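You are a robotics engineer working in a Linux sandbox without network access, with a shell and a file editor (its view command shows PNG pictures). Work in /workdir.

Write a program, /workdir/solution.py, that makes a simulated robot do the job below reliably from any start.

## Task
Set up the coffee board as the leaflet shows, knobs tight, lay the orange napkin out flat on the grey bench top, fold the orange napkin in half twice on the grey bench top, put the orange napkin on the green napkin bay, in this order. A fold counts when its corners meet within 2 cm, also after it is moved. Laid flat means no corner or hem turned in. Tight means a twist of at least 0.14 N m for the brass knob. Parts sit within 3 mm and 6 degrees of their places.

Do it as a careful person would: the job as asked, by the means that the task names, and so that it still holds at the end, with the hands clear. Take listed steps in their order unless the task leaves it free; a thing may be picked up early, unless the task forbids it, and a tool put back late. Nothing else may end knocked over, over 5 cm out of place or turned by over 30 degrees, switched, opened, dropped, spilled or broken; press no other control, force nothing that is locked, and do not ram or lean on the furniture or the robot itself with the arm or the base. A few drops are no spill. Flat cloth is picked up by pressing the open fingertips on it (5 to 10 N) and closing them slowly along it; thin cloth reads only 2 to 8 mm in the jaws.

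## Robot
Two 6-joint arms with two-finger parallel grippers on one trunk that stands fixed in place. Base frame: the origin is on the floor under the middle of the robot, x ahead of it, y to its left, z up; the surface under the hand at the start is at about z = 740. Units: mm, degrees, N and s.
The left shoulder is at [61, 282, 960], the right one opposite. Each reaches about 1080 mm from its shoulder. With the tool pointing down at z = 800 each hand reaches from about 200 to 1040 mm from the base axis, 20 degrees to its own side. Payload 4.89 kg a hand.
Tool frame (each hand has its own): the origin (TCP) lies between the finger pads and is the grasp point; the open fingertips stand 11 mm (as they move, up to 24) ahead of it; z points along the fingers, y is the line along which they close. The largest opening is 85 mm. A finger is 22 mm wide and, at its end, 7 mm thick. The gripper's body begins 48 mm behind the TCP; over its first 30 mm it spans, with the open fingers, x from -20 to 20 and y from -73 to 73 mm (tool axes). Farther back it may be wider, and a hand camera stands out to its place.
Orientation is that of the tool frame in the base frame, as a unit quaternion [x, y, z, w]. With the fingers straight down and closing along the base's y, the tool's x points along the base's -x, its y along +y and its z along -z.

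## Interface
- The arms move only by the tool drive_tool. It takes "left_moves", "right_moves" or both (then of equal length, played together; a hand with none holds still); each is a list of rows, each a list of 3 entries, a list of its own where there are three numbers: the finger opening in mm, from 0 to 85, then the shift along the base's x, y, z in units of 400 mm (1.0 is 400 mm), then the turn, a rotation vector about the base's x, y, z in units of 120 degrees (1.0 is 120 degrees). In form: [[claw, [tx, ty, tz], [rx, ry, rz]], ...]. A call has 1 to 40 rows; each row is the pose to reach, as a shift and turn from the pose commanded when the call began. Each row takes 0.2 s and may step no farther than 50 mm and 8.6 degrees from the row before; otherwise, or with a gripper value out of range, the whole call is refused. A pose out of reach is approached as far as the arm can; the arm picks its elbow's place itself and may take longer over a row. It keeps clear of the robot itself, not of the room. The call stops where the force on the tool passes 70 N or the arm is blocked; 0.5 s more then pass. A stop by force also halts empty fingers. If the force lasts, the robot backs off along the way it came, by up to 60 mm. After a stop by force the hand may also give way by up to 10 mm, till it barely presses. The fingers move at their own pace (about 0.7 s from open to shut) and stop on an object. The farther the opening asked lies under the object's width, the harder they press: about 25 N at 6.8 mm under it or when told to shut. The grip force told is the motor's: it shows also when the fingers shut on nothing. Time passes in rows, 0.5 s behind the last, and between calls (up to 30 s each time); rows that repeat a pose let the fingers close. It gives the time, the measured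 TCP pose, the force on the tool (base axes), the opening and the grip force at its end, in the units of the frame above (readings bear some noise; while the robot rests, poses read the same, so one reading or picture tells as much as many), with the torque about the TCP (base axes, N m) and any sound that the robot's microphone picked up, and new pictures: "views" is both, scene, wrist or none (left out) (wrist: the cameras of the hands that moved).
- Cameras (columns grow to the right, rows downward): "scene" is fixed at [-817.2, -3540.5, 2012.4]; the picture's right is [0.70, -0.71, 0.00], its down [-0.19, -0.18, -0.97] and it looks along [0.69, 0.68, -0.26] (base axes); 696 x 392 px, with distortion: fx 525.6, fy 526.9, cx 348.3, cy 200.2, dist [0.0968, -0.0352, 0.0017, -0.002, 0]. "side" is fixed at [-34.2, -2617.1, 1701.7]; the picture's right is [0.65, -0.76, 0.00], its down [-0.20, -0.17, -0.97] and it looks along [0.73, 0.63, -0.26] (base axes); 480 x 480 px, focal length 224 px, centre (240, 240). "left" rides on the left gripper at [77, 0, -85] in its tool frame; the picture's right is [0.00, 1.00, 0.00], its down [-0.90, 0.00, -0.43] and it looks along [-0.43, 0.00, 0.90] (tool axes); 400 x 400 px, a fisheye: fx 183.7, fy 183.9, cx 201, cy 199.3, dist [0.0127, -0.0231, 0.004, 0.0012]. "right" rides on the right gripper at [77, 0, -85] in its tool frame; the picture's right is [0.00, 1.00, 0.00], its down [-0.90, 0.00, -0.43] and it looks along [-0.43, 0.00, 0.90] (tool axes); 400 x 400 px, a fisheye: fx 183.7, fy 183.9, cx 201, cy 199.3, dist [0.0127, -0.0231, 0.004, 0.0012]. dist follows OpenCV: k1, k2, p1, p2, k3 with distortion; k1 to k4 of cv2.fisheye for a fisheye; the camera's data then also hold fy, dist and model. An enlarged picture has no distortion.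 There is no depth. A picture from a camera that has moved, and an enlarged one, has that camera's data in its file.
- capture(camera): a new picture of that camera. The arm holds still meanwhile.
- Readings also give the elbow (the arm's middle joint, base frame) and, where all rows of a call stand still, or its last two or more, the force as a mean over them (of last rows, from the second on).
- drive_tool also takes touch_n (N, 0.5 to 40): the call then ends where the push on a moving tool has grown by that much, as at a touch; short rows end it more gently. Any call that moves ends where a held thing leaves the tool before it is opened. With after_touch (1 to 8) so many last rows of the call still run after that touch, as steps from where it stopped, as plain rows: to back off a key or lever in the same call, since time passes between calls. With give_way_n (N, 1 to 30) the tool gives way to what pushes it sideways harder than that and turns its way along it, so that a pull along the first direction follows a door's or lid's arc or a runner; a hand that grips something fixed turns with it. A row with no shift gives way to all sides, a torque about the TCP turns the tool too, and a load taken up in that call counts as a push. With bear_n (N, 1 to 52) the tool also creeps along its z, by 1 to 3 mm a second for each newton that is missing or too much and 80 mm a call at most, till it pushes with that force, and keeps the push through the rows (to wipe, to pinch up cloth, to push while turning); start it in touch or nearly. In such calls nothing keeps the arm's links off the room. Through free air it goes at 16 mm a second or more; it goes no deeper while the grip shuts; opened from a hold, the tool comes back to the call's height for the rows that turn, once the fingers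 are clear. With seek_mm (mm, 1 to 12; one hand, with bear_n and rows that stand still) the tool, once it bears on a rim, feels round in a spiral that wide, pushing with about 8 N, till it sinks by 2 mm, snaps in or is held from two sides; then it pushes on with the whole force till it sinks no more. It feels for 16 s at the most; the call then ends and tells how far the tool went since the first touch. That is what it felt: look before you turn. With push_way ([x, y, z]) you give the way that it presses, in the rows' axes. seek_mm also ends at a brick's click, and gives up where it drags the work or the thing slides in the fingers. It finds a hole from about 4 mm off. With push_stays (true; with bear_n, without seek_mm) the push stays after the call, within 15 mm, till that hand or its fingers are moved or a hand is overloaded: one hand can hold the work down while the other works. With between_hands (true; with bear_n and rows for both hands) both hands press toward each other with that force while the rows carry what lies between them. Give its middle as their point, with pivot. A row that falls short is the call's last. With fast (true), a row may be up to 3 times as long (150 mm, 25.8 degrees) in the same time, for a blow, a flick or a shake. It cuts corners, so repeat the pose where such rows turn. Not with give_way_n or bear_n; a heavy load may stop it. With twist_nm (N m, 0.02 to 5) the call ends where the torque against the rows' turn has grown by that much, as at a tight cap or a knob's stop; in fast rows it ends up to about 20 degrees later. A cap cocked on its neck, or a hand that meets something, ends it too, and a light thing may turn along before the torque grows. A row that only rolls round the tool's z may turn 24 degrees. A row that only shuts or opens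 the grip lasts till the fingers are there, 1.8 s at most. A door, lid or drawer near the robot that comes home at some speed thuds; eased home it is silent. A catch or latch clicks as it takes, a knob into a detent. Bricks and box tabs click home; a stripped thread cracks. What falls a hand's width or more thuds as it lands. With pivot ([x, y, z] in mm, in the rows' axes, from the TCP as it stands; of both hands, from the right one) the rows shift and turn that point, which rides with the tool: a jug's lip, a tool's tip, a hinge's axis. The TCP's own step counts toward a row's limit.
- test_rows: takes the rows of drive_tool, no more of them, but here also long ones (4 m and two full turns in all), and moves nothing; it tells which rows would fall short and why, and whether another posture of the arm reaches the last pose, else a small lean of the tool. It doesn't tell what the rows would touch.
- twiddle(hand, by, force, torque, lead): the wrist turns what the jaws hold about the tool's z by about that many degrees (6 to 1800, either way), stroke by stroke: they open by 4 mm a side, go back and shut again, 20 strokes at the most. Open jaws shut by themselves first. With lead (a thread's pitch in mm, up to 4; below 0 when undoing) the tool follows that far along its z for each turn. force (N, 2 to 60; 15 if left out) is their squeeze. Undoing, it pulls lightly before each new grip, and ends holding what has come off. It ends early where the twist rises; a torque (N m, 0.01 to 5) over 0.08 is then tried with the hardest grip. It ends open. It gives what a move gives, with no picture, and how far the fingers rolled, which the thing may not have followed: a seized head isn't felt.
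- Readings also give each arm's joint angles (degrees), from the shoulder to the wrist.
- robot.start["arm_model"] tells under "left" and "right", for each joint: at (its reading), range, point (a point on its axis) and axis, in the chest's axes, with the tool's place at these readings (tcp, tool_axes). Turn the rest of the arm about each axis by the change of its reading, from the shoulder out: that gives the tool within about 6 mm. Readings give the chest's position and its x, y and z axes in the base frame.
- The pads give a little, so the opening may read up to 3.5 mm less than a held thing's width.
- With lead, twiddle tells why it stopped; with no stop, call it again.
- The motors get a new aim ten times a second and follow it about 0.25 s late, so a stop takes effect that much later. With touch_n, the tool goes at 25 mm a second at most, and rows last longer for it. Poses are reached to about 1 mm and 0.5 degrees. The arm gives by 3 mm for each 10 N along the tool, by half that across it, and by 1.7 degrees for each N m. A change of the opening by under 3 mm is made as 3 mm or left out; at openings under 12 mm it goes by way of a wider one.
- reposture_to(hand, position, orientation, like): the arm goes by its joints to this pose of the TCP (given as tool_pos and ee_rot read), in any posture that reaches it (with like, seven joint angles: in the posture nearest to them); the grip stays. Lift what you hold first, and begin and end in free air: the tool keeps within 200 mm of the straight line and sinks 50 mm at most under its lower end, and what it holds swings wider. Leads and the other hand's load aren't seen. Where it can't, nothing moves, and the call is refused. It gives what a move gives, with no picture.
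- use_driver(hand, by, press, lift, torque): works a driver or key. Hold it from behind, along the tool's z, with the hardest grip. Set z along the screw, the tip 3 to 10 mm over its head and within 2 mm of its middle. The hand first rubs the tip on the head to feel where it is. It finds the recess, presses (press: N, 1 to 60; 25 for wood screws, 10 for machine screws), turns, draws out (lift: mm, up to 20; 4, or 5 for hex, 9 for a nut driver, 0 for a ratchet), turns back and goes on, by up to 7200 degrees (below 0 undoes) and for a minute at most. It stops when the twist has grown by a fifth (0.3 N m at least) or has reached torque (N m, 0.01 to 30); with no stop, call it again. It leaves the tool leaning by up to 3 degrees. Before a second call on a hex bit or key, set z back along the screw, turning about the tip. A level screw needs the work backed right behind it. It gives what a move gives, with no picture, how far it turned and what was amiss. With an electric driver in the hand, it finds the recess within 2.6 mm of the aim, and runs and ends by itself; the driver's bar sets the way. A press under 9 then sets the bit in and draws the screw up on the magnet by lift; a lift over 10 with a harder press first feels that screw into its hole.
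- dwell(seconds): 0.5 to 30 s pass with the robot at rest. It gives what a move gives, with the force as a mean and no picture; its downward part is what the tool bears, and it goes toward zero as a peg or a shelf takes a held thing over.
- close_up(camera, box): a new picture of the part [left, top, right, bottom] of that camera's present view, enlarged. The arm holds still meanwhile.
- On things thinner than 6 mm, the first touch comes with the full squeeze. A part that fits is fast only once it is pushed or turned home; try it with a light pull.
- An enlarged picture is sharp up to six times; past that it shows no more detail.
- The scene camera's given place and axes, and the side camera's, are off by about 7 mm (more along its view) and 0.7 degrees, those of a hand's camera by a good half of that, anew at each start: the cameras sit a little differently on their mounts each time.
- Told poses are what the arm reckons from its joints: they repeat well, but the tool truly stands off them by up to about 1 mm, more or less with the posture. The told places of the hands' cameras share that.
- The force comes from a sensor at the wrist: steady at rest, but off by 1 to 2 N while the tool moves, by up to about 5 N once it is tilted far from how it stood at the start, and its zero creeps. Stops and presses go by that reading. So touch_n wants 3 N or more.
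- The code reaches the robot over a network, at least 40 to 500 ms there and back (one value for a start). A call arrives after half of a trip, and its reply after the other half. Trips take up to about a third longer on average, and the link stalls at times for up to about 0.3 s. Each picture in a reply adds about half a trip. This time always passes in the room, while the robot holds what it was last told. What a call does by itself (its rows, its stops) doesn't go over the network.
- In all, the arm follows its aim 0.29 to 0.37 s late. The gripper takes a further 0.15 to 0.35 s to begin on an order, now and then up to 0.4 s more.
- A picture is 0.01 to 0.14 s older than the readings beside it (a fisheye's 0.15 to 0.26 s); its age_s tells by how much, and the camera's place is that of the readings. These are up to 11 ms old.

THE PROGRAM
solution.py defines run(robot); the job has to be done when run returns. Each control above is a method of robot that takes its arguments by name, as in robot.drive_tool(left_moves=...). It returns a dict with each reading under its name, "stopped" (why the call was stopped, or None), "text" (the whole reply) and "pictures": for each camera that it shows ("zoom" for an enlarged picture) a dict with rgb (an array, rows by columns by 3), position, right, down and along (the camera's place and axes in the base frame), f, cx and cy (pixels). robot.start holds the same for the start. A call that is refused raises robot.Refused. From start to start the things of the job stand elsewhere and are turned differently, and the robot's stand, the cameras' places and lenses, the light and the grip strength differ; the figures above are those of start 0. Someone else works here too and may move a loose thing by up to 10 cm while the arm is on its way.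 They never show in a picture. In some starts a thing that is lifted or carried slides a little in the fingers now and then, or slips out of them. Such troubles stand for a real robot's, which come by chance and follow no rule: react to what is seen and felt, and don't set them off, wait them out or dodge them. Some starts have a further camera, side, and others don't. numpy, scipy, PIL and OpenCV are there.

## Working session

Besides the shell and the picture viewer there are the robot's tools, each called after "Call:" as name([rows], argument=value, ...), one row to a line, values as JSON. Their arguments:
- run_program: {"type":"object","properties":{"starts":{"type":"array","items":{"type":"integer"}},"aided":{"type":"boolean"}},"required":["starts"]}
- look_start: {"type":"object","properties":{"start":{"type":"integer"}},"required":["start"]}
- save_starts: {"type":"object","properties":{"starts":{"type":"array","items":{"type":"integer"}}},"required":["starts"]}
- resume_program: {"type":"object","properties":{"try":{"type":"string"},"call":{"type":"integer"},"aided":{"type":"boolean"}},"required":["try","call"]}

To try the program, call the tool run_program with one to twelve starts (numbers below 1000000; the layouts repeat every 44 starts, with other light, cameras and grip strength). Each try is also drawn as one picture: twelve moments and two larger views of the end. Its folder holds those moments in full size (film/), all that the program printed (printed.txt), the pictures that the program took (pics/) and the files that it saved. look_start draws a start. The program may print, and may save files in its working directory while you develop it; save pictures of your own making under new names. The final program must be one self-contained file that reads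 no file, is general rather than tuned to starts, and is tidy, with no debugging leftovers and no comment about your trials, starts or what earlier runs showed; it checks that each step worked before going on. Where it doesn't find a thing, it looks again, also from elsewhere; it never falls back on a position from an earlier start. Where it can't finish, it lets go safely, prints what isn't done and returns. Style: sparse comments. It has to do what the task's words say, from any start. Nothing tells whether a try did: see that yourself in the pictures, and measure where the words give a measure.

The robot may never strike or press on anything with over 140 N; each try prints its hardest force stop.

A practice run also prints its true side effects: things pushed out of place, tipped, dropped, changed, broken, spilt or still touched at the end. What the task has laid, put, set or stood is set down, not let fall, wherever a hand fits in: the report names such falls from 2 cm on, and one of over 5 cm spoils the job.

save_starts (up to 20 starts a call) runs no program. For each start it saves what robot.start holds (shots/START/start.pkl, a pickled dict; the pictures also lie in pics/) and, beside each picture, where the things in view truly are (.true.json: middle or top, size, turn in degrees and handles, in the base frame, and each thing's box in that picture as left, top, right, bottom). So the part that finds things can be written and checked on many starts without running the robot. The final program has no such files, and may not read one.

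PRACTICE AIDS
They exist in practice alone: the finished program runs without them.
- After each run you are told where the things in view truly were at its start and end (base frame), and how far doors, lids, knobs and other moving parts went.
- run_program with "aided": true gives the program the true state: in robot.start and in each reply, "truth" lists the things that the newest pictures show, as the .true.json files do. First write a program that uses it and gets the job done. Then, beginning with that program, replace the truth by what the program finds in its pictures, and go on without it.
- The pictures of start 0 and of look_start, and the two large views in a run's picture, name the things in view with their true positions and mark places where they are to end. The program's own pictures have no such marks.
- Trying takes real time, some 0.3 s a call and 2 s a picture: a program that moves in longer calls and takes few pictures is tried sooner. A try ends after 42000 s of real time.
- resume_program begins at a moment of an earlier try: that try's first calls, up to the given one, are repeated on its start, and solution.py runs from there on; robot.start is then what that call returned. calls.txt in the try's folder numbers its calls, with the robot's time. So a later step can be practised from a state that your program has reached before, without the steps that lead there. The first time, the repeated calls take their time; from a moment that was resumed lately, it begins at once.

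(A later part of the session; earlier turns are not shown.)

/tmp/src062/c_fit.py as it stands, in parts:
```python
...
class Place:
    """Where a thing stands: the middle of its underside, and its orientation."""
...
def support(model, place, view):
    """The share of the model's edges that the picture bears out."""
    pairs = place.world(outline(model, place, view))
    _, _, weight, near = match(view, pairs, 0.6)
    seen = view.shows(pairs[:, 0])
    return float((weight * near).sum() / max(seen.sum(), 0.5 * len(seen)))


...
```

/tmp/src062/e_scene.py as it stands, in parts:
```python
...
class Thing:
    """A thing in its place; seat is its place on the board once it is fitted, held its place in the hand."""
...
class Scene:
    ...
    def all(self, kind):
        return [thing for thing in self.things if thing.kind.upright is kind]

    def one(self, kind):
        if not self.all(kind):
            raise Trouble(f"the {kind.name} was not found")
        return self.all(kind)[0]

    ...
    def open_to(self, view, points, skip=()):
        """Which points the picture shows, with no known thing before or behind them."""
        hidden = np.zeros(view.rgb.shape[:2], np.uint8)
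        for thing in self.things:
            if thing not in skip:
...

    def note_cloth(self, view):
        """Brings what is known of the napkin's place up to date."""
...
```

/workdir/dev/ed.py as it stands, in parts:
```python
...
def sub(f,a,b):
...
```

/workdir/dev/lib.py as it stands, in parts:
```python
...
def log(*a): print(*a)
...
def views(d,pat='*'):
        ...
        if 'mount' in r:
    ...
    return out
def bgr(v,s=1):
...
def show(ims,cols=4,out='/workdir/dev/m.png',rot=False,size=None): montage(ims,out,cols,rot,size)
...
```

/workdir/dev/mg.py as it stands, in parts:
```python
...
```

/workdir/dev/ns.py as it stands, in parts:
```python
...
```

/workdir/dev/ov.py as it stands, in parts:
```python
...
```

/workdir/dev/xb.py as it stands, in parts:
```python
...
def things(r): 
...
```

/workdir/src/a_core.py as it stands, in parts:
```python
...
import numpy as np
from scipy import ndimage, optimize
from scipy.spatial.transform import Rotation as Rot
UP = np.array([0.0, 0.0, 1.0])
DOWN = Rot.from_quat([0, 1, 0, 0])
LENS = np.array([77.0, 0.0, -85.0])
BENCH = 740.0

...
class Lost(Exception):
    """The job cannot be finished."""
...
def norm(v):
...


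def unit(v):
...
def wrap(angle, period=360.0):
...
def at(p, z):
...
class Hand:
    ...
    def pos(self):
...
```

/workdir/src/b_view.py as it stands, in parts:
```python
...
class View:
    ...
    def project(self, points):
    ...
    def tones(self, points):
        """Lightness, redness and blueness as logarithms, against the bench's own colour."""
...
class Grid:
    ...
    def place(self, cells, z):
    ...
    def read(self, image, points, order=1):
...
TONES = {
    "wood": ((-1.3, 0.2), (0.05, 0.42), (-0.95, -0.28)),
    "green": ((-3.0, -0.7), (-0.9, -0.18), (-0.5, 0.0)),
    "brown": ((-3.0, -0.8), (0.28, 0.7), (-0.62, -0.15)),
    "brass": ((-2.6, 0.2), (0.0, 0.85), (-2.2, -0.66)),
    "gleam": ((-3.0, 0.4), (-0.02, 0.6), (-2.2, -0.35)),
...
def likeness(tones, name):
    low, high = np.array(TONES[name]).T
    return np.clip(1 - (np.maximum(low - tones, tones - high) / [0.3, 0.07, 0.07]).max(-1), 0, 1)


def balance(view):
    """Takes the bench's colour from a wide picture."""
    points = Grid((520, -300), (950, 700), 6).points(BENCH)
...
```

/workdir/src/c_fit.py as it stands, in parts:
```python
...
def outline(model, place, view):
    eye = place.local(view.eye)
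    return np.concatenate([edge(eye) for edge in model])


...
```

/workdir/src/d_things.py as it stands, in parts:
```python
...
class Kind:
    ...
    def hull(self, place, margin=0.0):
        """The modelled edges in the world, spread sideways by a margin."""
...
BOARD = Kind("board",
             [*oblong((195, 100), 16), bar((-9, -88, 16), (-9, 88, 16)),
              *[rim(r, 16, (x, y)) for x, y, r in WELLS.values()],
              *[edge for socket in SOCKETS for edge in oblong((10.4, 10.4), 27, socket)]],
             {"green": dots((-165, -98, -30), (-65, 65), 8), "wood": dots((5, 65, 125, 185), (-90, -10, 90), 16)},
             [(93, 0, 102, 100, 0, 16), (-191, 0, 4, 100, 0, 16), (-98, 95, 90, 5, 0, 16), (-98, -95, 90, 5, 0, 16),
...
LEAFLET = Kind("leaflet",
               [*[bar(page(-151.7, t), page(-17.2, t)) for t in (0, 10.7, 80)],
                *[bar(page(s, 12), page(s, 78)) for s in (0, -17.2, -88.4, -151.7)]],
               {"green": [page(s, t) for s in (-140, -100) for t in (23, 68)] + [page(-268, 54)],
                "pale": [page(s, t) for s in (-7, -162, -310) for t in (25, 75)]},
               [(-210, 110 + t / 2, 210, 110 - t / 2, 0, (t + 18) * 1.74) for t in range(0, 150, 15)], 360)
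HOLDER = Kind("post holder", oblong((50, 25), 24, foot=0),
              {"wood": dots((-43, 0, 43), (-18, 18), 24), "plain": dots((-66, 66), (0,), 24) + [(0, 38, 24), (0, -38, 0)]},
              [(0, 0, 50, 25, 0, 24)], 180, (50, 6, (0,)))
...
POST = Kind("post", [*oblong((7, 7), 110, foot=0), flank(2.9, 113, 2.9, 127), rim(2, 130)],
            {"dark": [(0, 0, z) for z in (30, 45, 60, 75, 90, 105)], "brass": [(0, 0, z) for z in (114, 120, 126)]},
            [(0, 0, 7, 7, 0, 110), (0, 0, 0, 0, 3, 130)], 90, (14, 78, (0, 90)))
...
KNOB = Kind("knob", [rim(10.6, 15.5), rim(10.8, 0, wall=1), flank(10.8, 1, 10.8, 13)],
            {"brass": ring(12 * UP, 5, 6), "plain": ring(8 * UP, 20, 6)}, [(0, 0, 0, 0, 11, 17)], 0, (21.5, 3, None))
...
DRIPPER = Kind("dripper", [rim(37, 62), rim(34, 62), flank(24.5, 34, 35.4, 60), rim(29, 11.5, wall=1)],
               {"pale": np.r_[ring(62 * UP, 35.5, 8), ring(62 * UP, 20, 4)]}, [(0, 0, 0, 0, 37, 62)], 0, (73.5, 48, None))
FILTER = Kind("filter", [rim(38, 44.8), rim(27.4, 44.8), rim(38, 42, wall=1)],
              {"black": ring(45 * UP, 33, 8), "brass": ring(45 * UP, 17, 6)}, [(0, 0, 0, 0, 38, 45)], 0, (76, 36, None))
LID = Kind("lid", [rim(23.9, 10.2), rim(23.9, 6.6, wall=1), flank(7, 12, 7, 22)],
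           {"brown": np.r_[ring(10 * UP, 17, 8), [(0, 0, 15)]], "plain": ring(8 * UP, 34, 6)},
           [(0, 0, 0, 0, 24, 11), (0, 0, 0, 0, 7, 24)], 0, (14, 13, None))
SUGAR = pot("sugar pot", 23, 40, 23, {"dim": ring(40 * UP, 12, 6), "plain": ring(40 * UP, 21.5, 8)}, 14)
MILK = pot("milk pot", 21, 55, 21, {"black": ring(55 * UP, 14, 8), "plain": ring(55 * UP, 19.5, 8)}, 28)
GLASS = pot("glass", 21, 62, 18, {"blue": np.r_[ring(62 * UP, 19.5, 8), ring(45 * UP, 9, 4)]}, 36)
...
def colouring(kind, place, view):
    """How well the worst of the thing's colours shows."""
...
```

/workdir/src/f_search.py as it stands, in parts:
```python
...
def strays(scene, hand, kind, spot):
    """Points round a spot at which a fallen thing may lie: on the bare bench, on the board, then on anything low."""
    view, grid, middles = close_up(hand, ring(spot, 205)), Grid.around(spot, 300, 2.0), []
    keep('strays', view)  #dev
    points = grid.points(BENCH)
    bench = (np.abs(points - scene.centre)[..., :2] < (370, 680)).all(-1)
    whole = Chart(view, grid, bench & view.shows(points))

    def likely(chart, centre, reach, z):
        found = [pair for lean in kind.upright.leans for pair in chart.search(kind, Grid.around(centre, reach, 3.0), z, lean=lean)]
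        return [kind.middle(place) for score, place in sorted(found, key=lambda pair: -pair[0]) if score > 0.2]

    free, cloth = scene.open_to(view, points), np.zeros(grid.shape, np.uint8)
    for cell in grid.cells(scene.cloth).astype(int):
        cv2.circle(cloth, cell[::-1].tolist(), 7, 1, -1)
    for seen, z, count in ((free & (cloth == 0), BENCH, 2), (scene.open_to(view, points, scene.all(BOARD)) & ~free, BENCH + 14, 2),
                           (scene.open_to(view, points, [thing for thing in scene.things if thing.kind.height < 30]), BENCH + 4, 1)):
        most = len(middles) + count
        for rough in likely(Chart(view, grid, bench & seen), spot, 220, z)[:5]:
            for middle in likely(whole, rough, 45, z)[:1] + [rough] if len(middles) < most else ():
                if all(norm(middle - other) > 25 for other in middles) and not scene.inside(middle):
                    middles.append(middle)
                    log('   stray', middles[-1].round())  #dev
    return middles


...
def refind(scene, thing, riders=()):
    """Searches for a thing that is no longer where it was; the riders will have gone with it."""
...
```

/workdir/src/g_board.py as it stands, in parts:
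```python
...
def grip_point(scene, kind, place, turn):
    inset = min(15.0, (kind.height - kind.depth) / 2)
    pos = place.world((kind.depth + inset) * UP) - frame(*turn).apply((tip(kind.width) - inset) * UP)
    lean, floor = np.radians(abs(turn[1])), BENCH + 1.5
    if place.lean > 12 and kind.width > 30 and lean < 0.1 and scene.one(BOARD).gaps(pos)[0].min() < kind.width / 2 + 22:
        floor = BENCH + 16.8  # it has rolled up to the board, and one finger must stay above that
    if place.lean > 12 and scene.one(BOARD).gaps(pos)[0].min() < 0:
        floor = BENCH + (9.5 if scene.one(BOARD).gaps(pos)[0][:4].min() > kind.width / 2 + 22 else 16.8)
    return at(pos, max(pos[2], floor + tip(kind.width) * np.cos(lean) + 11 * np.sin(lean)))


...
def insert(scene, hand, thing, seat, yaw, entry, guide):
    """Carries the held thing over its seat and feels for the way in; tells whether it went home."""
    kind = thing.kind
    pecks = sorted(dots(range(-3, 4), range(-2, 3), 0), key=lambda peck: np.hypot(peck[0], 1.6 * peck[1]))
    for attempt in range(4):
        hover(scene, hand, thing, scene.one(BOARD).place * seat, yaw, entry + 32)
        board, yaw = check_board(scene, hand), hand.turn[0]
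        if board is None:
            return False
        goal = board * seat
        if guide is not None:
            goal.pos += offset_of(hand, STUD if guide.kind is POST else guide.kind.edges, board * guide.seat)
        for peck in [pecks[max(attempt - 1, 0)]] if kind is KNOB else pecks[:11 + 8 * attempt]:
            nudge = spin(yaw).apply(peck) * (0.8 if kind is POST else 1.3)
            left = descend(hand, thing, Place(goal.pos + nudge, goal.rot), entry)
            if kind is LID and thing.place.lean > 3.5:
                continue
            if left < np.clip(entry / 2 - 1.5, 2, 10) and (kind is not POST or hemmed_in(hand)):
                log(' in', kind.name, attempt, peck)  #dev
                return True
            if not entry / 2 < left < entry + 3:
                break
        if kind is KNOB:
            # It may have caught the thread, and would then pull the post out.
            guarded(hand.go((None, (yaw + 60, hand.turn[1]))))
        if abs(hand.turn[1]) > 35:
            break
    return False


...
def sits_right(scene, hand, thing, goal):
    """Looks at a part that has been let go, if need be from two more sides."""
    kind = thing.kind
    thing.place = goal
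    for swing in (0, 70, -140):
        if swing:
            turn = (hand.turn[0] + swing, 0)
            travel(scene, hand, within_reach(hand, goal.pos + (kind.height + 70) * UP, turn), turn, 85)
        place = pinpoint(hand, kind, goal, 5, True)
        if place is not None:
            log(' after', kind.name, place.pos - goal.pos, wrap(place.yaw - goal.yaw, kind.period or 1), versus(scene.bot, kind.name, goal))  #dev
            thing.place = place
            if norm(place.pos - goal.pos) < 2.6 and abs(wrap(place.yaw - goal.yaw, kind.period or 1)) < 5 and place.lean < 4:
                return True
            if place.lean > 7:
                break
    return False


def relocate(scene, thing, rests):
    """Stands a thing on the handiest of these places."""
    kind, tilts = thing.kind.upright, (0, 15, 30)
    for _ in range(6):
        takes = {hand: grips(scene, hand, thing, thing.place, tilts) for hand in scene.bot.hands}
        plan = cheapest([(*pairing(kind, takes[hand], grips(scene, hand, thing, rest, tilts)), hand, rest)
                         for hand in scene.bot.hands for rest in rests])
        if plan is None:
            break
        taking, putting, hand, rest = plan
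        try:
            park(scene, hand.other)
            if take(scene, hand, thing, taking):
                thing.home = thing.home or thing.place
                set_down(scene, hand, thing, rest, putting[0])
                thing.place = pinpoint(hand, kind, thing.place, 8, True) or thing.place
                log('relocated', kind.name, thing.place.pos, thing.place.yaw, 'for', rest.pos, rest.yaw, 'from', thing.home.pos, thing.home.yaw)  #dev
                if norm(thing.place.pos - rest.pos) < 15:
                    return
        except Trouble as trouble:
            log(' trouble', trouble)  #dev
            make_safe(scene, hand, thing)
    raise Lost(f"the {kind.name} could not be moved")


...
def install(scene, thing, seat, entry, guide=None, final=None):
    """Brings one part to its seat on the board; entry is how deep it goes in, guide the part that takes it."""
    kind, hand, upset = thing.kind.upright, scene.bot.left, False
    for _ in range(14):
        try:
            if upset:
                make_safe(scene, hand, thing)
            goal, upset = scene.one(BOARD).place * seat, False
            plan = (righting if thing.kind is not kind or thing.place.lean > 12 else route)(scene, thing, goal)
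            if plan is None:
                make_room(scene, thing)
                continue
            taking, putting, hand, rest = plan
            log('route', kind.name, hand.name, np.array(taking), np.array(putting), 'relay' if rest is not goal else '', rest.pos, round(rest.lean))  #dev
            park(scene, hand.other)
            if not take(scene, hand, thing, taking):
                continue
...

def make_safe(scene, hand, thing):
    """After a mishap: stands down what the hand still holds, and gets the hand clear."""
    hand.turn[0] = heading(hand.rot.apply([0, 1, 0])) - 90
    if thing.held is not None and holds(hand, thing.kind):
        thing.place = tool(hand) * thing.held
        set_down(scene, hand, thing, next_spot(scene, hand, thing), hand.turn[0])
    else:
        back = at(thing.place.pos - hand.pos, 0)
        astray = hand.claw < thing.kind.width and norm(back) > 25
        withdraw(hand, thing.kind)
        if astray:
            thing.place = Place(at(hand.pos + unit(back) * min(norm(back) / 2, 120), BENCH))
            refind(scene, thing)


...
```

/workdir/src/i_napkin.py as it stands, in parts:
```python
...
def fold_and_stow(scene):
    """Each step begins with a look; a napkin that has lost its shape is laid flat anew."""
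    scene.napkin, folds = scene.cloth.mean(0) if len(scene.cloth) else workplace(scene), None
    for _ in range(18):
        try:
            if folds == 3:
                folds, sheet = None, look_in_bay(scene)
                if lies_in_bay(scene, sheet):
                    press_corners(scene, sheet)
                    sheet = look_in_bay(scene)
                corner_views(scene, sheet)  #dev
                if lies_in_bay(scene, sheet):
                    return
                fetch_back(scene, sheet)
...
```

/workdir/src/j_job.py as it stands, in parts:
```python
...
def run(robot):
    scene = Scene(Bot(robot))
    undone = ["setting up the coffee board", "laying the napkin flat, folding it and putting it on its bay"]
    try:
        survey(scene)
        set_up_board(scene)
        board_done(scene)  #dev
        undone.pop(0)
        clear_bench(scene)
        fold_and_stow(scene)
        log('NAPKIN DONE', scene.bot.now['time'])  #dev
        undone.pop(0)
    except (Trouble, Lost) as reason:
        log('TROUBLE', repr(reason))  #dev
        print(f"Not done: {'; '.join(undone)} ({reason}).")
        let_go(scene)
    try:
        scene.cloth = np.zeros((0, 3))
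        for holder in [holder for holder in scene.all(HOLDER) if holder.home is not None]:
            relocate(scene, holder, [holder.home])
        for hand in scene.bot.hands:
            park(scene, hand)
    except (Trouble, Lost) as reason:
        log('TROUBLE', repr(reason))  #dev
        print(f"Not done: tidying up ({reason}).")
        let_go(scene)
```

View /workdir/dev/m.png

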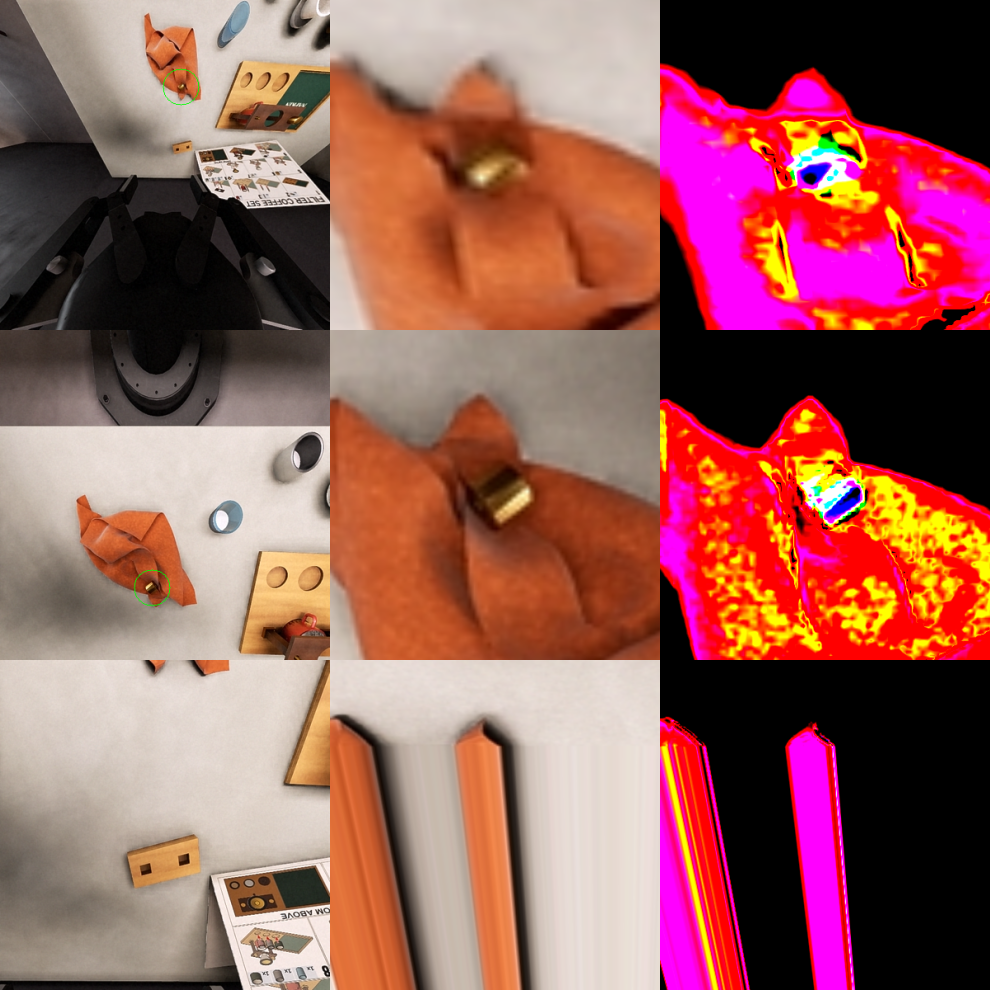

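```bash
cd /workdir && cp -r src /tmp/src063 && cat > /tmp/e1.py <<'E'
import sys; sys.path.insert(0,'/workdir/dev')
from ed import sub
sub('a_core.py','from scipy import ndimage, optimize','from scipy import ndimage')
sub('a_core.py','LENS = np.array([77.0, 0.0, -85.0])\n','')
sub('b_view.py','''    low, high = np.array(TONES[name]).T
    return np.clip(1 - (np.maximum(low - tones, tones - high) / [0.3, 0.07, 0.07]).max(-1), 0, 1)
''','''    low, high = np.array(TONES[name]).T
    beyond = (np.maximum(low - tones, tones - high) / [0.3, 0.07, 0.07]).max(-1)
    if name == "gleam":  # yellower than the napkin
        beyond = np.maximum(beyond, (tones[..., 1] + tones[..., 2] + 0.18) / 0.07)
    return np.clip(1 - beyond, 0, 1)
''')
sub('c_fit.py','''    return np.concatenate([edge(eye) for edge in model])
''','''    pairs = np.concatenate([edge(eye) for edge in model])
    return pairs if len(pairs) else np.array([[eye, eye + UP]]) * 2
''')
sub('f_search.py','''    """Points round a spot at which a fallen thing may lie: on the bare bench, on the board, then on anything low."""''',
'''    """Points round a spot at which a fallen thing may lie: on the bare bench, the napkin, the board or anything low."""''')
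sub('f_search.py','''    for seen, z, count in ((free & (cloth == 0), BENCH, 2), (scene.open_to(view, points, scene.all(BOARD)) & ~free, BENCH + 14, 2),
''','''    for seen, z, count in ((free & (cloth == 0), BENCH, 2), (free, BENCH + 4, 1),
                           (scene.open_to(view, points, scene.all(BOARD)) & ~free, BENCH + 14, 2),
''')
sub('g_board.py','''    return at(pos, max(pos[2], floor +''','''    if place.lean > 12 and (norm((scene.cloth - pos)[:, :2]) < kind.width / 2 + 20).any():
        floor = max(floor, kind.hull(place)[:, 2].min() + 5)
    return at(pos, max(pos[2], floor +''')
sub('g_board.py','(0.8 if kind is POST else 1.3)','(0.8 if kind in (POST, LID) else 1.3)')
sub('g_board.py','''    """Looks at a part that has been let go, if need be from two more sides."""
    kind = thing.kind
    thing.place = goal
    for swing in (0, 70, -140):''','''    """Looks at a part that has been let go, if need be from more sides; a cocked lid can seem level from one."""
    kind, proofs = thing.kind, 0
    thing.place = goal
    for swing in (0, 80, -160):''')
sub('g_board.py','''            if norm(place.pos - goal.pos) < 2.6 and abs(wrap(place.yaw - goal.yaw, kind.period or 1)) < 5 and place.lean < 4:
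                return True
''','''            proofs += norm(place.pos - goal.pos) < 2.6 and abs(wrap(place.yaw - goal.yaw, kind.period or 1)) < 5 and place.lean < 4
            if proofs > (kind is LID):
                return True
''')
sub('g_board.py','''            if upset:
                make_safe(scene, hand, thing)
            goal, upset = scene.one(BOARD).place * seat, False
''','''            goal = scene.one(BOARD).place * seat
            if upset and make_safe(scene, hand, thing, goal) and kind is not KNOB:
                thing.seat = seat
                return
            upset = False
''')
sub('g_board.py','''def make_safe(scene, hand, thing):
    """After a mishap: stands down what the hand still holds, and gets the hand clear."""''','''def make_safe(scene, hand, thing, goal):
    """After a mishap: stands down what the hand still holds and gets clear; tells whether the thing fell into its place."""''')
sub('g_board.py','''        if astray:
            thing.place = Place(at(hand.pos + unit(back) * min(norm(back) / 2, 120), BENCH))
            refind(scene, thing)
''','''        if norm((hand.pos - goal.pos)[:2]) < 25 and thing.kind is thing.kind.upright:
            return sits_right(scene, hand, thing, goal)
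        if astray:
            thing.place = Place(at(hand.pos + unit(back) * min(norm(back) / 2, 120), BENCH))
            refind(scene, thing)
    return False
''')
sub('g_board.py','''            make_safe(scene, hand, thing)
    raise Lost(f"the {kind.name} could not be moved")''','''            make_safe(scene, hand, thing, rest)
    raise Lost(f"the {kind.name} could not be moved")''')
sub('i_napkin.py','''    for _ in range(18):
        try:
            if folds == 3:''','''    scene.cloth = np.zeros((0, 3))
    for _ in range(18):
        try:
            if folds == 3:''')
sub('j_job.py','''        scene.cloth = np.zeros((0, 3))
''','')
E
python3 /tmp/e1.py && grep -n "optimize" dev/*.py | head -3
cat > dev/t31.py <<'E'
exec(open('/workdir/dev/lib.py').read())
import re
V=views('runs/063_start75','strays')
class B: pass
sc=Scene(B()); sc.fronts=[421.]
L=open('runs/063_start75/log.txt').read()
print(L[:1800])
E
python3 dev/t31.py
```

```text
dev/pf3.py:18:r=optimize.differential_evolution(loss,[(120,280),(770,830),(600,780)]+[(0,110)]*6,seed=1,maxiter=150,tol=1e-4)
   check board [695.74 388.93 740.  ] -92.1 0.84 0.87
   check leaflet [916.07 113.33 740.  ] -81.1 0.74 1.0
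missing []
calibrated left [ 0.94 -1.68  3.8   0.14  0.38 -0.04] [695.32 391.91 740.  ] -91.99 [0.97 0.94 0.99 0.96 0.98 0.96]
   check bridge [763.78  84.62 740.  ] 99.9 0.9 1.0
   check filter [520.07 424.83 740.  ] 0.0 0.93 1.0
   handle 262.0 0.22 0.04
   check mug [497.22 517.07 740.  ] -96.3 0.8 1.0
   check glass [541.46 122.76 740.  ] 0.0 0.86 0.75
   check dripper [500.04 315.75 740.  ] 0.0 0.84 1.0
   check lid [574.98 736.66 740.  ] 0.0 0.93 1.0
   check milk pot [466.82 220.3  740.  ] 0.0 0.88 0.62
   check sugar pot [451.68 638.66 740.  ] 0.0 0.81 1.0
calibrated right [ 0.05  5.39 -4.5  -0.37  0.05 -0.43] [695.34 391.34 740.  ] -91.99 [0.98 0.96 0.98 0.96 0.94 0.96]
   check post holder [872.02  39.13 740.  ] 105.2 0.42 0.75
   check post holder [910.91  28.16 740.  ] -2.5 0.11 0.73
   check knob [ 757.86 -144.8   740.  ] 0.0 0.71 1.0
   check knob [969.76  17.66 740.  ] 0.0 0.53 0.67
   check post [583.52 -91.35 740.  ] 9.6 0.23 0.62
   check post [544.37 332.26 740.  ] 21.0 0.26 0.66
   check post [559.14 -95.87 740.  ] -1.9 0.15 0.83
   check post [864.6   -6.19 740.  ] 11.1 0.45 0.72
   check post [831.88  -8.36 740.  ] 20.8 0.1 0.55
   check post holder [888.54  43.79 740.  ] 105.2 0.79 0.75
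   check post [895.79  16.64 746.  ] 105.3 0.78 0.67
   check post [881.18  70.7  746.  ] 105.2 0.78 0.67
missing []
route post left [-74.76  -0.03] [-1.99  0.  ]  [742.1 354.7 748. ] 0
   check post [881.04  72.05 746.  ] 105.0 0.81 0.83
 seen post [881.04  72.05 746.  ] moved [-0.14  1.35  0.  ] [err [0.0, 0.0, 0.0] yaw -0.0 truetilt 0]
 gripped post 13.9 [0.89 0.25 0.59] [0.  0.  0.7] 30.9
 held post 13.9 change [-1.88 -0.3  -0.13] [-0.03  1.12  0.01] 0.8
```

```bash
cd /workdir && cat > dev/t31.py <<'E'
exec(open('/workdir/dev/lib.py').read())
V=views('runs/063_start75','strays')
class B: pass
sc=Scene(B()); sc.fronts=[421.]
for k,p,y in [(BOARD,(695.3,391.3),-92),(LEAFLET,(916,113),-81),(FILTER,(520,425),0),(GLASS,(541,123),0),(DRIPPER,(500,316),0),(LID,(575,737),0),(SUGAR,(452,639),0),(MILK,(467,220),0),(HOLDER,(888,44),105)]: sc.things.append(Thing(k,Place(at(p,740),y)))
sc.note_cloth(V[1]); print(len(sc.cloth))
for v,spot in zip(V,[(800,20),(588,31)]):
    close_up=lambda *a:v
    print(strays(sc,v.hand,KNOB.fallen,at(spot,740)))
# colouring of truly fallen knobs
for d in sorted(glob.glob('runs/06[012]_*')):
    for v in views(d,'first')+views(d,'lying'):
        if v.extra[2]=='knob':
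            pl=Place(v.extra[0],Rot.from_quat(v.extra[1])); print(d,v.tag,round(pl.lean),round(support(KNOB.fallen.edges,pl,v),2),round(colouring(KNOB.fallen,pl,v),2))
c=[]
for d in sorted(glob.glob('runs/063_*')):
    for v in views(d,'knob')[:3]:
        pl=Place(v.extra[0],Rot.from_quat(v.extra[1])); c.append((round(support(KNOB.edges,pl,v),2),round(float(colouring(KNOB.fallen,pl,v)),2)))
print(sorted(c,key=lambda x:x[1]))
E
python3 dev/t31.py | grep -v stray
```

```text
154
[array([652.  ,  10.  , 755.36]), array([769.  , 250.  , 765.36]), array([643.  , 229.  , 765.36])]
[array([653.  ,   3.  , 755.36]), array([761.  , 231.  , 765.36]), array([752.  , 195.  , 765.36])]
runs/061_start28 first 161 0.75 1.0
runs/061_start28 first 16 0.55 0.0
runs/061_start28 first 12 0.4 0.0
runs/061_start28 first 78 0.67 0.78
runs/061_start28 first 74 0.65 0.0
runs/061_start28 first 86 0.57 0.0
runs/061_start28 first 91 0.86 0.24
runs/061_start28 first 100 0.67 1.0
runs/061_start28 first 85 0.8 1.0
runs/061_start28 lying 93 0.0 0.0
runs/061_start28 lying 86 0.64 0.96
runs/061_start29 first 86 0.81 0.98
runs/061_start34 first 6 0.73 0.74
runs/061_start34 lying 87 0.83 0.78
runs/061_start34 lying 86 0.8 0.78
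runs/061_start37 first 85 0.8 0.83
runs/061_start37 lying 90 0.85 0.39
runs/061_start37 lying 90 0.86 0.4
runs/061_start37 lying 90 0.82 0.42
runs/061_start37 lying 90 0.83 0.4
runs/061_start37 lying 90 0.87 0.4
runs/061_start37 lying 90 0.85 0.42
runs/061_start37 lying 91 0.81 0.41
runs/061_start39 first 90 0.63 0.04
runs/061_start39 first 3 0.8 0.89
runs/061_start39 first 89 0.78 1.0
runs/061_start39 lying 88 0.8 1.0
runs/061_start41 first 69 0.58 0.0
runs/061_start41 first 86 0.31 0.0
runs/061_start41 first 65 0.4 0.0
runs/061_start41 first 76 0.68 0.0
runs/061_start41 first 4 0.78 1.0
runs/061_start41 first 99 0.7 0.0
runs/061_start41 first 15 0.45 0.0
runs/061_start41 first 179 0.71 1.0
runs/061_start41 lying 180 0.65 0.0
runs/061_start41 lying 86 0.58 0.24
runs/062_start26 first 88 0.59 0.02
runs/062_start26 first 88 0.56 0.0
runs/062_start26 first 171 0.8 1.0
runs/062_start26 lying 172 0.71 0.0
runs/062_start26 lying 86 0.45 1.0
runs/062_start42 first 3 0.87 0.95
runs/062_start75 first 176 0.76 0.96
runs/062_start75 first 93 0.87 0.8
runs/062_start75 lying 92 0.8 0.8
runs/062_start80 first 10 0.85 0.78
runs/062_start85 first 12 0.86 1.0
runs/062_start85 lying 173 0.81 0.41
runs/062_start85 lying 86 0.48 0.44
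[(0.25, 0.0), (0.2, 0.0), (0.14, 0.0), (0.16, 0.0), (0.37, 0.11), (0.89, 0.5), (0.84, 0.52), (0.25, 0.61), (0.53, 0.67), (0.26, 0.76), (0.77, 0.77), (0.77, 0.8), (0.79, 0.82), (0.78, 0.83), (0.81, 0.83), (0.74, 0.86), (0.5, 0.87), (0.78, 0.89), (0.79, 0.89), (0.76, 0.92), (0.74, 0.92), (0.65, 0.94), (0.67, 0.94), (0.73, 0.94), (0.75, 0.94), (0.69, 0.94), (0.72, 0.94), (0.74, 0.94), (0.7, 0.94), (0.75, 0.94), (0.71, 0.96), (0.67, 0.97), (0.64, 0.99), (0.77, 1.0), (0.71, 1.0)]
```

```bash
cd /workdir && sed -i 's/tones\[..., 2\] + 0.18) \/ 0.07/tones[..., 2] + 0.15) \/ 0.07/' src/b_view.py && cat dev/fs.py && python3 dev/fs.py runs/063_* runs/062_* runs/059_* | cut -c1-200
```

```text
import sys,re,glob
for d in sys.argv[1:]:
    L=open(d+'/log.txt').read().split('\n'); out=[]; stage=None
    for l in L:
        m=re.match(r's\d+ t\d+ c(\d+) (folds \d|lined|bay) .*size (\S+)',l); tag=None
        if m: tag=m[2].replace('folds ','F').replace('lined','l')
        else:
            m2=re.match(r'   (scooped|placed|free|hanging|pressed) ',l)
            if m2: tag=m2[1][:2]
        if tag in('F0','F1','F2'): stage=tag
        if not tag or tag in('fr','ha','pr') or (tag in('l','sc') and stage!='F1' and not (tag=='sc' and stage=='F2')) or tag=='l': continue
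        p=re.search(r'PAIRS (\S+)=\d+ (\S+)=',l); s=re.search(r'SPREAD (\d+) xy \d+ (\[\[.*?\]\])',l)
        if p and tag!='pl': out.append(f'{tag} {p[1]}{p[2]}')
        elif s:
            C=eval(s[2])
            if tag=='pl' and stage=='F1': order=sorted(range(4),key=lambda k:C[k][2])
            try: C=[C[k] for k in order]
            except NameError: pass
            if tag=='bay' and out and out[-1].startswith('bay'): out.pop()
            if tag=='pl' and stage=='F2': continue
            out.append(f'{tag} {s[1]}:'+' '.join(f'{c[0]-C[0][0]},{c[1]-C[0][1]}'+(f',{c[2]-C[0][2]}' if abs(c[2]-C[0][2])>5 and tag!='pl' else '') for c in C[1:]))
    print(d[5:].replace('_start','/'),' | '.join(out))
063/73 F1 [-1,3,0][-8,-2,2] | sc [-3,2,3][0,-8,1] | pl 33:-2,9 -6,2 -8,6 | F2 10:-2,9 -3,4,8 2,4,6 | sc 9:-8,-4 -4,1 -4,2 | bay 15:-12,2 0,0,6 -1,3,6
063/75 
063/78 
063/83 
063/87 
063/88 
063/89 
063/90 
063/91 
063/92 F1 [-4,-2,0][1,1,0] | sc [-2,1,0][-2,3,4] | pl 36:-1,1 -5,-7 -7,-2 | F2 21:-2,1 2,-7,19 7,-3,12 | sc 14:-1,2 5,10,7 3,12,8 | bay 19:3,-1 12,0,15 10,8,9
063/93 F1 [2,1,6][-6,6,4] | sc [1,4,3][-10,-4,2] | pl 27:-10,-4 -9,2 -4,-5 | F2 21:-10,-2 6,0,7 -5,-6,19
063/94 F1 [-1,-5,14][-5,-1,6] | sc [5,4,2][-2,-5,8] | pl 31:0,-5 -10,-2 0,-9 | F2 10:1,-5 3,-5 3,-5,8 | sc 13:7,4 7,6 9,8,6 | bay 16:11,3 14,7 14,3
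062/26 F1 [-3,-1,3][-12,-3,10] | sc [2,-11,10][2,1,1] | pl 34:2,-11 -15,5 -10,3 | F2 21:5,-10 -4,6 -6,7 | sc 22:12,3 -5,-4,8 -7,-6,8 | bay 14:11,3 -1,-3 -1,-5
062/42 F1 [-4,-4,18][-2,2,1] | sc [-2,-1,1][2,2,2] | pl 34:-2,-2 -12,3 -6,-1 | F2 9:-1,-1 -1,5 -2,8 | sc 11:2,1 -5,0 -9,-1 | bay 6:4,0 3,0 0,-4
062/72 
062/73 F1 [0,-7,2][-7,-3,4] | sc [2,-7,4][-8,-2,0] | pl 34:2,-7 -18,8 -8,3 | F2 26:2,-6 -7,10 -11,13,10 | sc 26:3,4 -14,-8 -18,-10 | bay 25:5,3 -8,-7 -9,-13,9
062/75 F1 [1,2,1][-6,-4,1] | sc [-1,2,2][4,-6,1] | pl 34:6,-6 -12,3 -10,-1 | F2 18:5,-6 -3,10 -3,8 | sc 19:6,8 -12,2 -10,3 | bay 24:9,3 -14,-5 -11,-5
062/78 F1 [-3,5,6][-18,-2,4] | sc [4,-20,3][-4,-2,0] | pl 44:2,-20 -22,2 -20,2 | F2 28:1,-21 -14,1,10 -7,0 | sc 32:20,10,-18 -4,-8 0,-3 | bay 38:-14,-35 2,-13,9 0,-5 | F1 [-7,-11,17][2,3,1]
062/80 F1 [-1,-1,5][-2,-4,0] | sc [3,-2,0][2,1,1] | pl 35:-4,2 -17,6 -11,3 | F2 19:-5,2 -7,12 -9,12,11 | sc 21:-4,-7,-16 -14,-6 -14,-6 | bay 20:-5,-4 -12,-8 -12,-12,11
062/81 F1 [-1,2,0][0,3,7] | sc [-6,1,8][2,2,2] | pl 36:-5,0 -15,5 -9,0 | F2 16:-6,-1,8 -10,10,9 -8,8,10 | sc 16:3,-4,12 -9,-6,12 -7,-6,13 | bay 18:-1,-4,6 -13,-10 -11,-12,8
062/83 
062/84 F1 [1,-1,1][-6,-3,8] | sc [2,-6,7][2,4,3] | pl 34:2,-7 -6,-6 -12,2 | F2 8:2,-6 -3,0 0,1 | sc 10:6,6 -4,2 -2,5 | bay 11:10,4 6,0 7,4
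062/85 F1 [-4,-4,3][-4,-4,1] | sc [4,-3,1][-4,2,0] | pl 33:3,-4 -14,5 -5,3 | F2 14:3,-4 -1,6 -1,9 | sc 15:3,4 -8,0 -11,-1 | bay 13:4,2 -6,-4 -6,-6
062/87 F1 [-1,-5,7][-4,-1,7] | sc [0,-2,7][-3,0,0] | pl 35:0,-2 -14,6 -7,2 | F2 16:1,-2 -2,2 -7,1,14 | sc 6:1,0 -4,-3 -2,-4 | bay 21:-1,-3 -7,-8 -7,-17,11 | F1 [0,-13,1][-5,-1,3] | sc [0,-6,4][9,3,2] 
059/22 F1 [0,-1,1][3,6,0] | sc [4,-3,1][2,1,1] | pl 36:4,-3 -14,5 -6,2 | F2 5:5,-2 0,0 2,2 | sc 8:3,6 0,2 0,4,6 | bay 6:4,5 6,2 6,1
059/23 F1 [-1,1,1][-6,2,12] | sc [0,-1,1][-2,-3,12] | pl 34:0,-4 -14,6 -10,6 | F2 12:0,-6,10 0,3,10 0,3,11 | sc 10:8,3 0,3 0,2 | bay 16:15,0 9,0 9,-2
059/24 F1 [2,-3,9][3,1,0] | sc [-1,2,0][5,6,4] | pl 38:-1,2 -9,1 -17,10 | F2 22:-2,2 -4,14 -8,20 | sc 21:-2,-4 -12,-6,7 -18,-8 | bay 8:-4,0 -1,-2 -7,-2
059/25 F1 [-9,3,5][-1,5,1] | sc [-5,-1,2][-1,3,0] | pl 35:-5,-1 -15,-1 -13,1 | F2 13:-4,0 -1,-2 -8,3,10 | sc 8:-1,-2 2,1 -5,-3 | bay 15:4,-2 9,0 6,-6,12
059/26 
059/27 F1 [-3,-8,17][-4,-2,0] | sc [2,-3,0][-3,2,1] | pl 35:-1,2 -15,4 -8,2 | F2 16:-1,4 -8,11 -6,12,9 | sc 16:-4,-4 -14,-7 -12,-5 | bay 19:-4,1 -10,-5,-9 -17,-5,7
059/30 F1 [-1,0,0][-4,-6,6] | sc [4,-2,5][0,2,1] | pl 25:4,-2 -10,7 -6,4 | F2 4:1,-2 2,2 1,0 | sc 6:3,2 0,4 1,2 | bay 9:8,1 5,-3 7,-2
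059/32 
059/38 F1 [10,-7,0][-4,-3,1] | sc [2,-3,1][7,9,6] | pl 38:2,-4 -4,-4 -14,8 | F2 9:2,-2 4,-7 1,1 | sc 10:2,4 6,6 -1,4 | bay 13:4,3 11,3,6 6,2
059/48 F1 [-2,2,2][-2,-1,3] | sc [0,-1,2][-1,1,2] | pl 38:0,-2 -17,4 -18,7 | F2 25:0,-2 -5,20 -2,22
059/63 
059/77 F1 [-7,0,11][-2,5,1] | sc [-5,-1,1][-3,3,2] | pl 39:-5,0 -19,8 -13,8 | F2 19:-4,1 -6,5 -12,14 | sc 20:-2,-6 -6,-7 -16,-12 | bay 16:0,-3 -1,-5 -10,-12
```

```bash
cd /workdir && cat > dev/t30.py <<'E'
exec(open('/workdir/dev/lib.py').read())
ims=[]
for d in sys.argv[1:]:
  for v in views(d,'corner_*'):
    im=bgr(v); C=v.extra
    for i,p in enumerate(C):
        q=tuple(v.project(p).astype(int)); cv2.circle(im,q,2,(255,0,0),-1); cv2.putText(im,f'{int(p[2]-748)}',(q[0]+4,q[1]+13),0,.4,(255,255,0))
    ims.append(im)
show(ims,3,size=400)
E
python3 dev/t30.py runs/063_start{73,92,94}
```

```text
(no output)
```

View /workdir/dev/m.png

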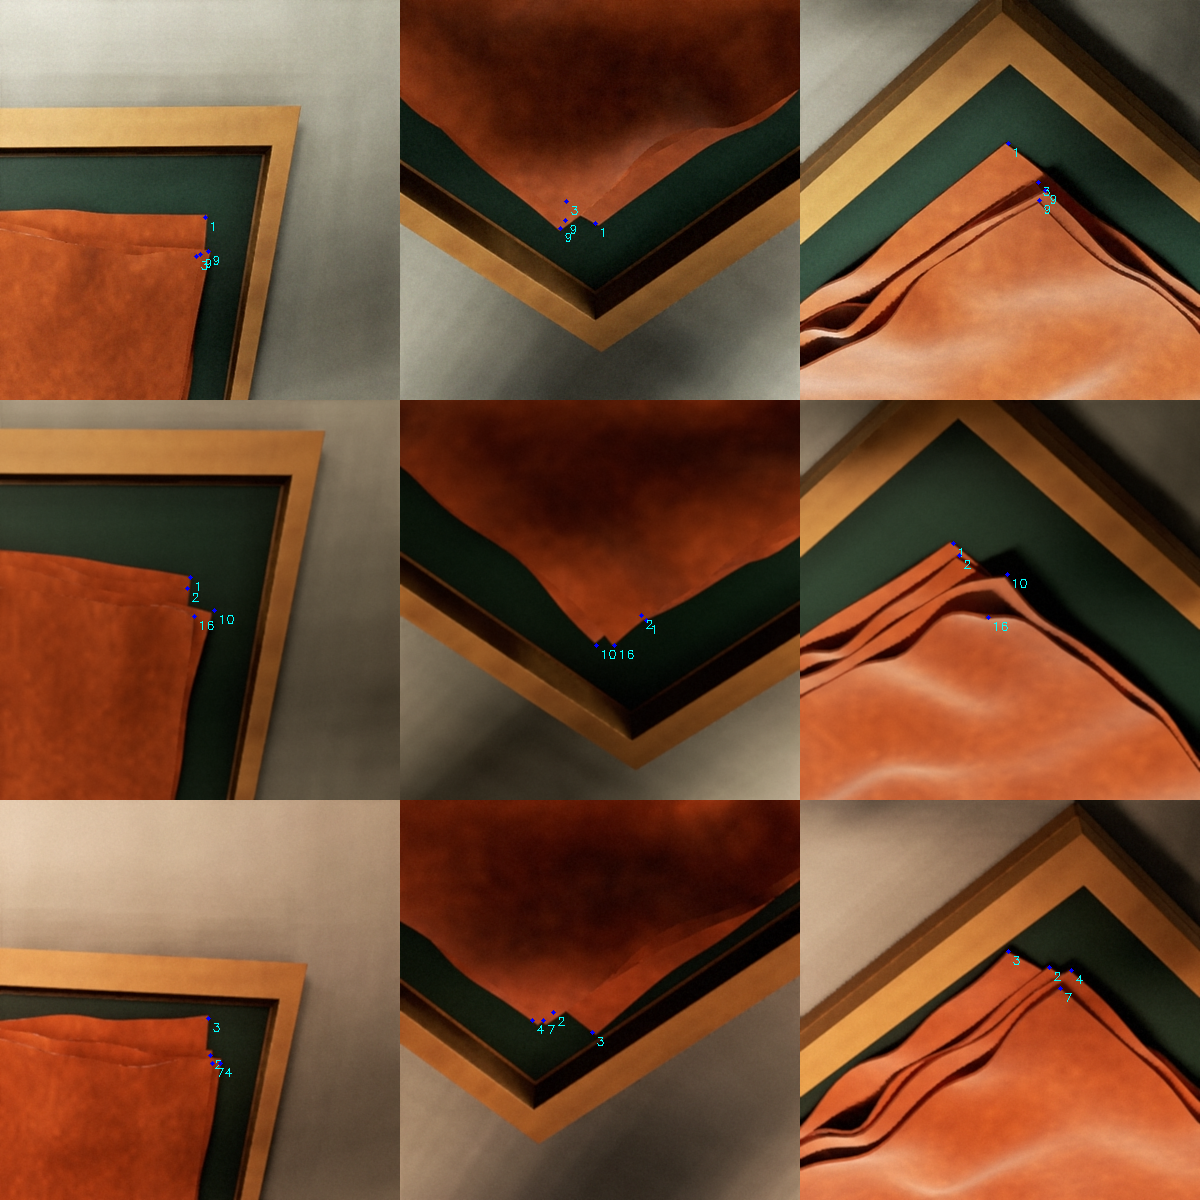

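```bash
cd /workdir && python3 dev/ns.py runs/063_start73 runs/063_start78 runs/063_start89 runs/062_start78 runs/062_start87 runs/062_start80 runs/062_start81| cut -c1-900
```

```text
063_start73 {BOARD DONE 931.2 c365} 1:.3 3:.4 R 5:.77 7:.32 9:.42 11:.32 R 13:.46 15:.38 17:.36 19:.38 21:.28 23:.36 25:.38 27:.4 29:.4 31:.4 R 33:.84 p 34:.94/247/95 35:.93/254/94 p 36:.93/258/97 37:.95/254/96 p 38:.93/256/96 39:.95/253/99 p 40:.97/257/97 41:.96/255/97 p 42:.95/256/94 43:.95/253/97 p 44:.95/257/97 45:.96/256/97 p 46:.95/255/96 47:.95/252/94 R 49:.92/246/94 p 50:.91/239/95 51:.93/257/97 52:.95/259/94 53:.95/259/94 54:.95/258/94 55:.95/259/92 56:.95/256/95 57:.95/258/95 58:.95/259/95 59:.95/257/94 60:.95/258/94 61:.95/258/93 62:.95/257/94 {FLAT 1972.2} [F0 s63 t1974 ] [F1 s66 t2053 =3 =8] [F2 s69 t2132 SPREAD 10] BAY SPREAD 16 xy 13 BAY SPREAD 15 xy 12 {NAPKIN DONE 2234.2}
063_start78 {BOARD DONE 1063.0 c428} 1:.29 3:.34 5:.38 7:.4 9:.4 11:.41 13:.31 15:.31 17:.32 19:.35 21:.42 23:.4 25:.41 27:.34 29:.48 31:.54 R 33:.81 {napkin slipped out of fingers} 35:.56 37:.76 39:.77 R 41:.85/217/103 p 42:.79 p 43:.8 44:.8 p 45:.81 46:.82 p 47:.81 48:.83 p 49:.82 50:.83 p 51:.82 52:.83 p 53:.82 54:.83 p {left hand did not get to its place} 55:.82 p 56:.83 R 58:.83 p 59:.88/227/106 p 60:.87/233/104 61:.88/229/106 p 62:.88/237/104 63:.88/235/106 p 64:.88/236/104 65:.87/234/105 p 66:.88/237/105 67:.87/233/107 p 68:.87/236/102 69:.87/233/105 p 70:.88/237/103 71:.87/233/107 p 72:.88/235/103 R 74:.83 p 75:.89/234/104 p {left hand did not get to its place} 76:.87/226/104 p 77:.88/237/105 78:.86/225/106 p 79:.87/235/103 80:.88/229/106 p 81:.89/236/106 82:.88/229/105 p 83:.88/234/103 84:.88/229/108 p 85:.88/236/102 86:.89/232/106 p 87:.88/236/103 88:.9/233/108 {CRASH capped}
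063_start89 {BOARD DONE 988.0 c401} 1:.31 3:.39 5:.42 7:.41 9:.36 11:.26 13:.24 15:.41 17:.31 19:.42 R 21:.55 23:.39 25:.4 27:.4 29:.32 31:.33 33:.38 35:.4 37:.41 R 39:.65 41:.36 43:.47 45:.5 47:.34 49:.42 51:.48 53:.43 R 55:.52 57:.51 59:.47 61:.4 63:.32 65:.44 67:.44 69:.34 71:.32 73:.39 75:.31 77:.32 79:.3 81:.36 83:.34 85:.38 {CRASH capped}
062_start78 {BOARD DONE 962.4 c341} 1:.29 R 3:.62 R 5:.95/232/129 p 6:.94/247/120 7:.94/254/118 p 8:.96/260/104 9:.97/263/108 {FLAT 1138.3} [F0 s10 t1141 ] [F1 s13 t1219 =8 =19] [F2 s16 t1298 SPREAD 28] BAY SPREAD 38 xy 38 19:.31 {a move was stopped: stopped in row 3 (right hand): held thin} 21:.28 R 23:.43 R 25:.47 R 27:.47 R 29:.49 R 31:.91/231/106 p 32:.91/224/102 p 33:.89/228/101 34:.92/235/102 p 35:.92/237/100 p 36:.95/254/103 37:.99/255/105 p 38:.98/261/103 {FLAT 1758.3} [F0 s39 t1761 ] {a move was stopped: stopped in row 4 (left hand): held thing} [F0 s41 t1827 ] {a move was stopped: stopped in row 16 (right hand): held thi} [F0 s42 t1887 ] 43:.47 R 45:.52 47:.52 R 49:.47 R 51:.47 R 53:.45 R 55:.5 R 57:.91/230/137 p 58:.91/228/134 p 59:.91/241/138 60:.93/246/139 p 61:.93/241/138 p 62:.94/238/124 p 63:.94/242/130 64:.99/242/133 p 65:.93/250/145 66:.96/261/112 p 67:.95/255/114 68:.9
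062_start87 {BOARD DONE 976.6 c388} 1:.31 R 3:.43 R 5:.84 p 6:.86/217/118 p 7:.87/216/115 p 8:.85 9:.91/235/102 p 10:.9/242/100 p 11:.93/240/103 12:.99/262/102 {FLAT 1197.8} [F0 s13 t1200 ] [F1 s16 t1275 =9 =8] [F2 s19 t1350 SPREAD 16] BAY SPREAD 21 xy 18 22:.21 24:.24 26:.22 28:.25 30:.25 32:.26 R 34:.3 R 36:.43 R 38:.74 R 40:.87/237/124 p 41:.93/253/126 p 42:.94/252/124 p 43:.95/254/124 44:.98/258/121 p 45:.93/258/117 46:.97/260/118 p 47:.98/262/115 48:.0/261/118 p 49:.98/256/119 50:.99/256/118 p 51:.98/259/119 52:.0/262/118 p 53:.95/259/115 54:.99/261/117 R 56:.95/244/124 p 57:.66 R 59:.94/245/112 p 60:.89/249/114 61:.9/245/117 p 62:.94/251/110 p 63:.95/253/112 64:.96/254/115 p 65:.97/258/111 66:.98/248/127 p 67:.98/254/123 68:.99/257/120 {FLAT 2327.3} [F0 s69 t2329 ] [F1 s72 t2403 =13 =6] {CRASH capped}
062_start80 {BOARD DONE 1020.9 c366} 1:.31 3:.39 R 5:.72 R 7:.87/238/120 p 8:.86/238/113 p 9:.84 p 10:.86/241/131 11:.87/231/104 p 12:.9/240/96 13:.96/246/102 p 14:.93/250/102 p 15:.94/254/97 16:.97/263/99 {FLAT 1338.7} [F0 s17 t1341 ] [F1 s20 t1423 =5 =4] [F2 s23 t1504 SPREAD 19] BAY SPREAD 20 xy 17 BAY SPREAD 20 xy 17 {NAPKIN DONE 1602.7}
062_start81 {BOARD DONE 1009.5 c371} 1:.29 R 3:.77 R 5:.83 R 7:.89/228/124 p 8:.84 p 9:.86/223/125 p 10:.85 p 11:.86/236/138 12:.96/253/103 p 13:.94/253/102 p 14:.94/256/103 15:.97/254/100 p 16:.94/258/102 17:.99/262/105 {FLAT 1396.6} [F0 s18 t1399 ] [F1 s21 t1480 =2 =8] [F2 s24 t1561 SPREAD 16] BAY SPREAD 20 xy 18 BAY SPREAD 18 xy 16 {NAPKIN DONE 1659.0}
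```

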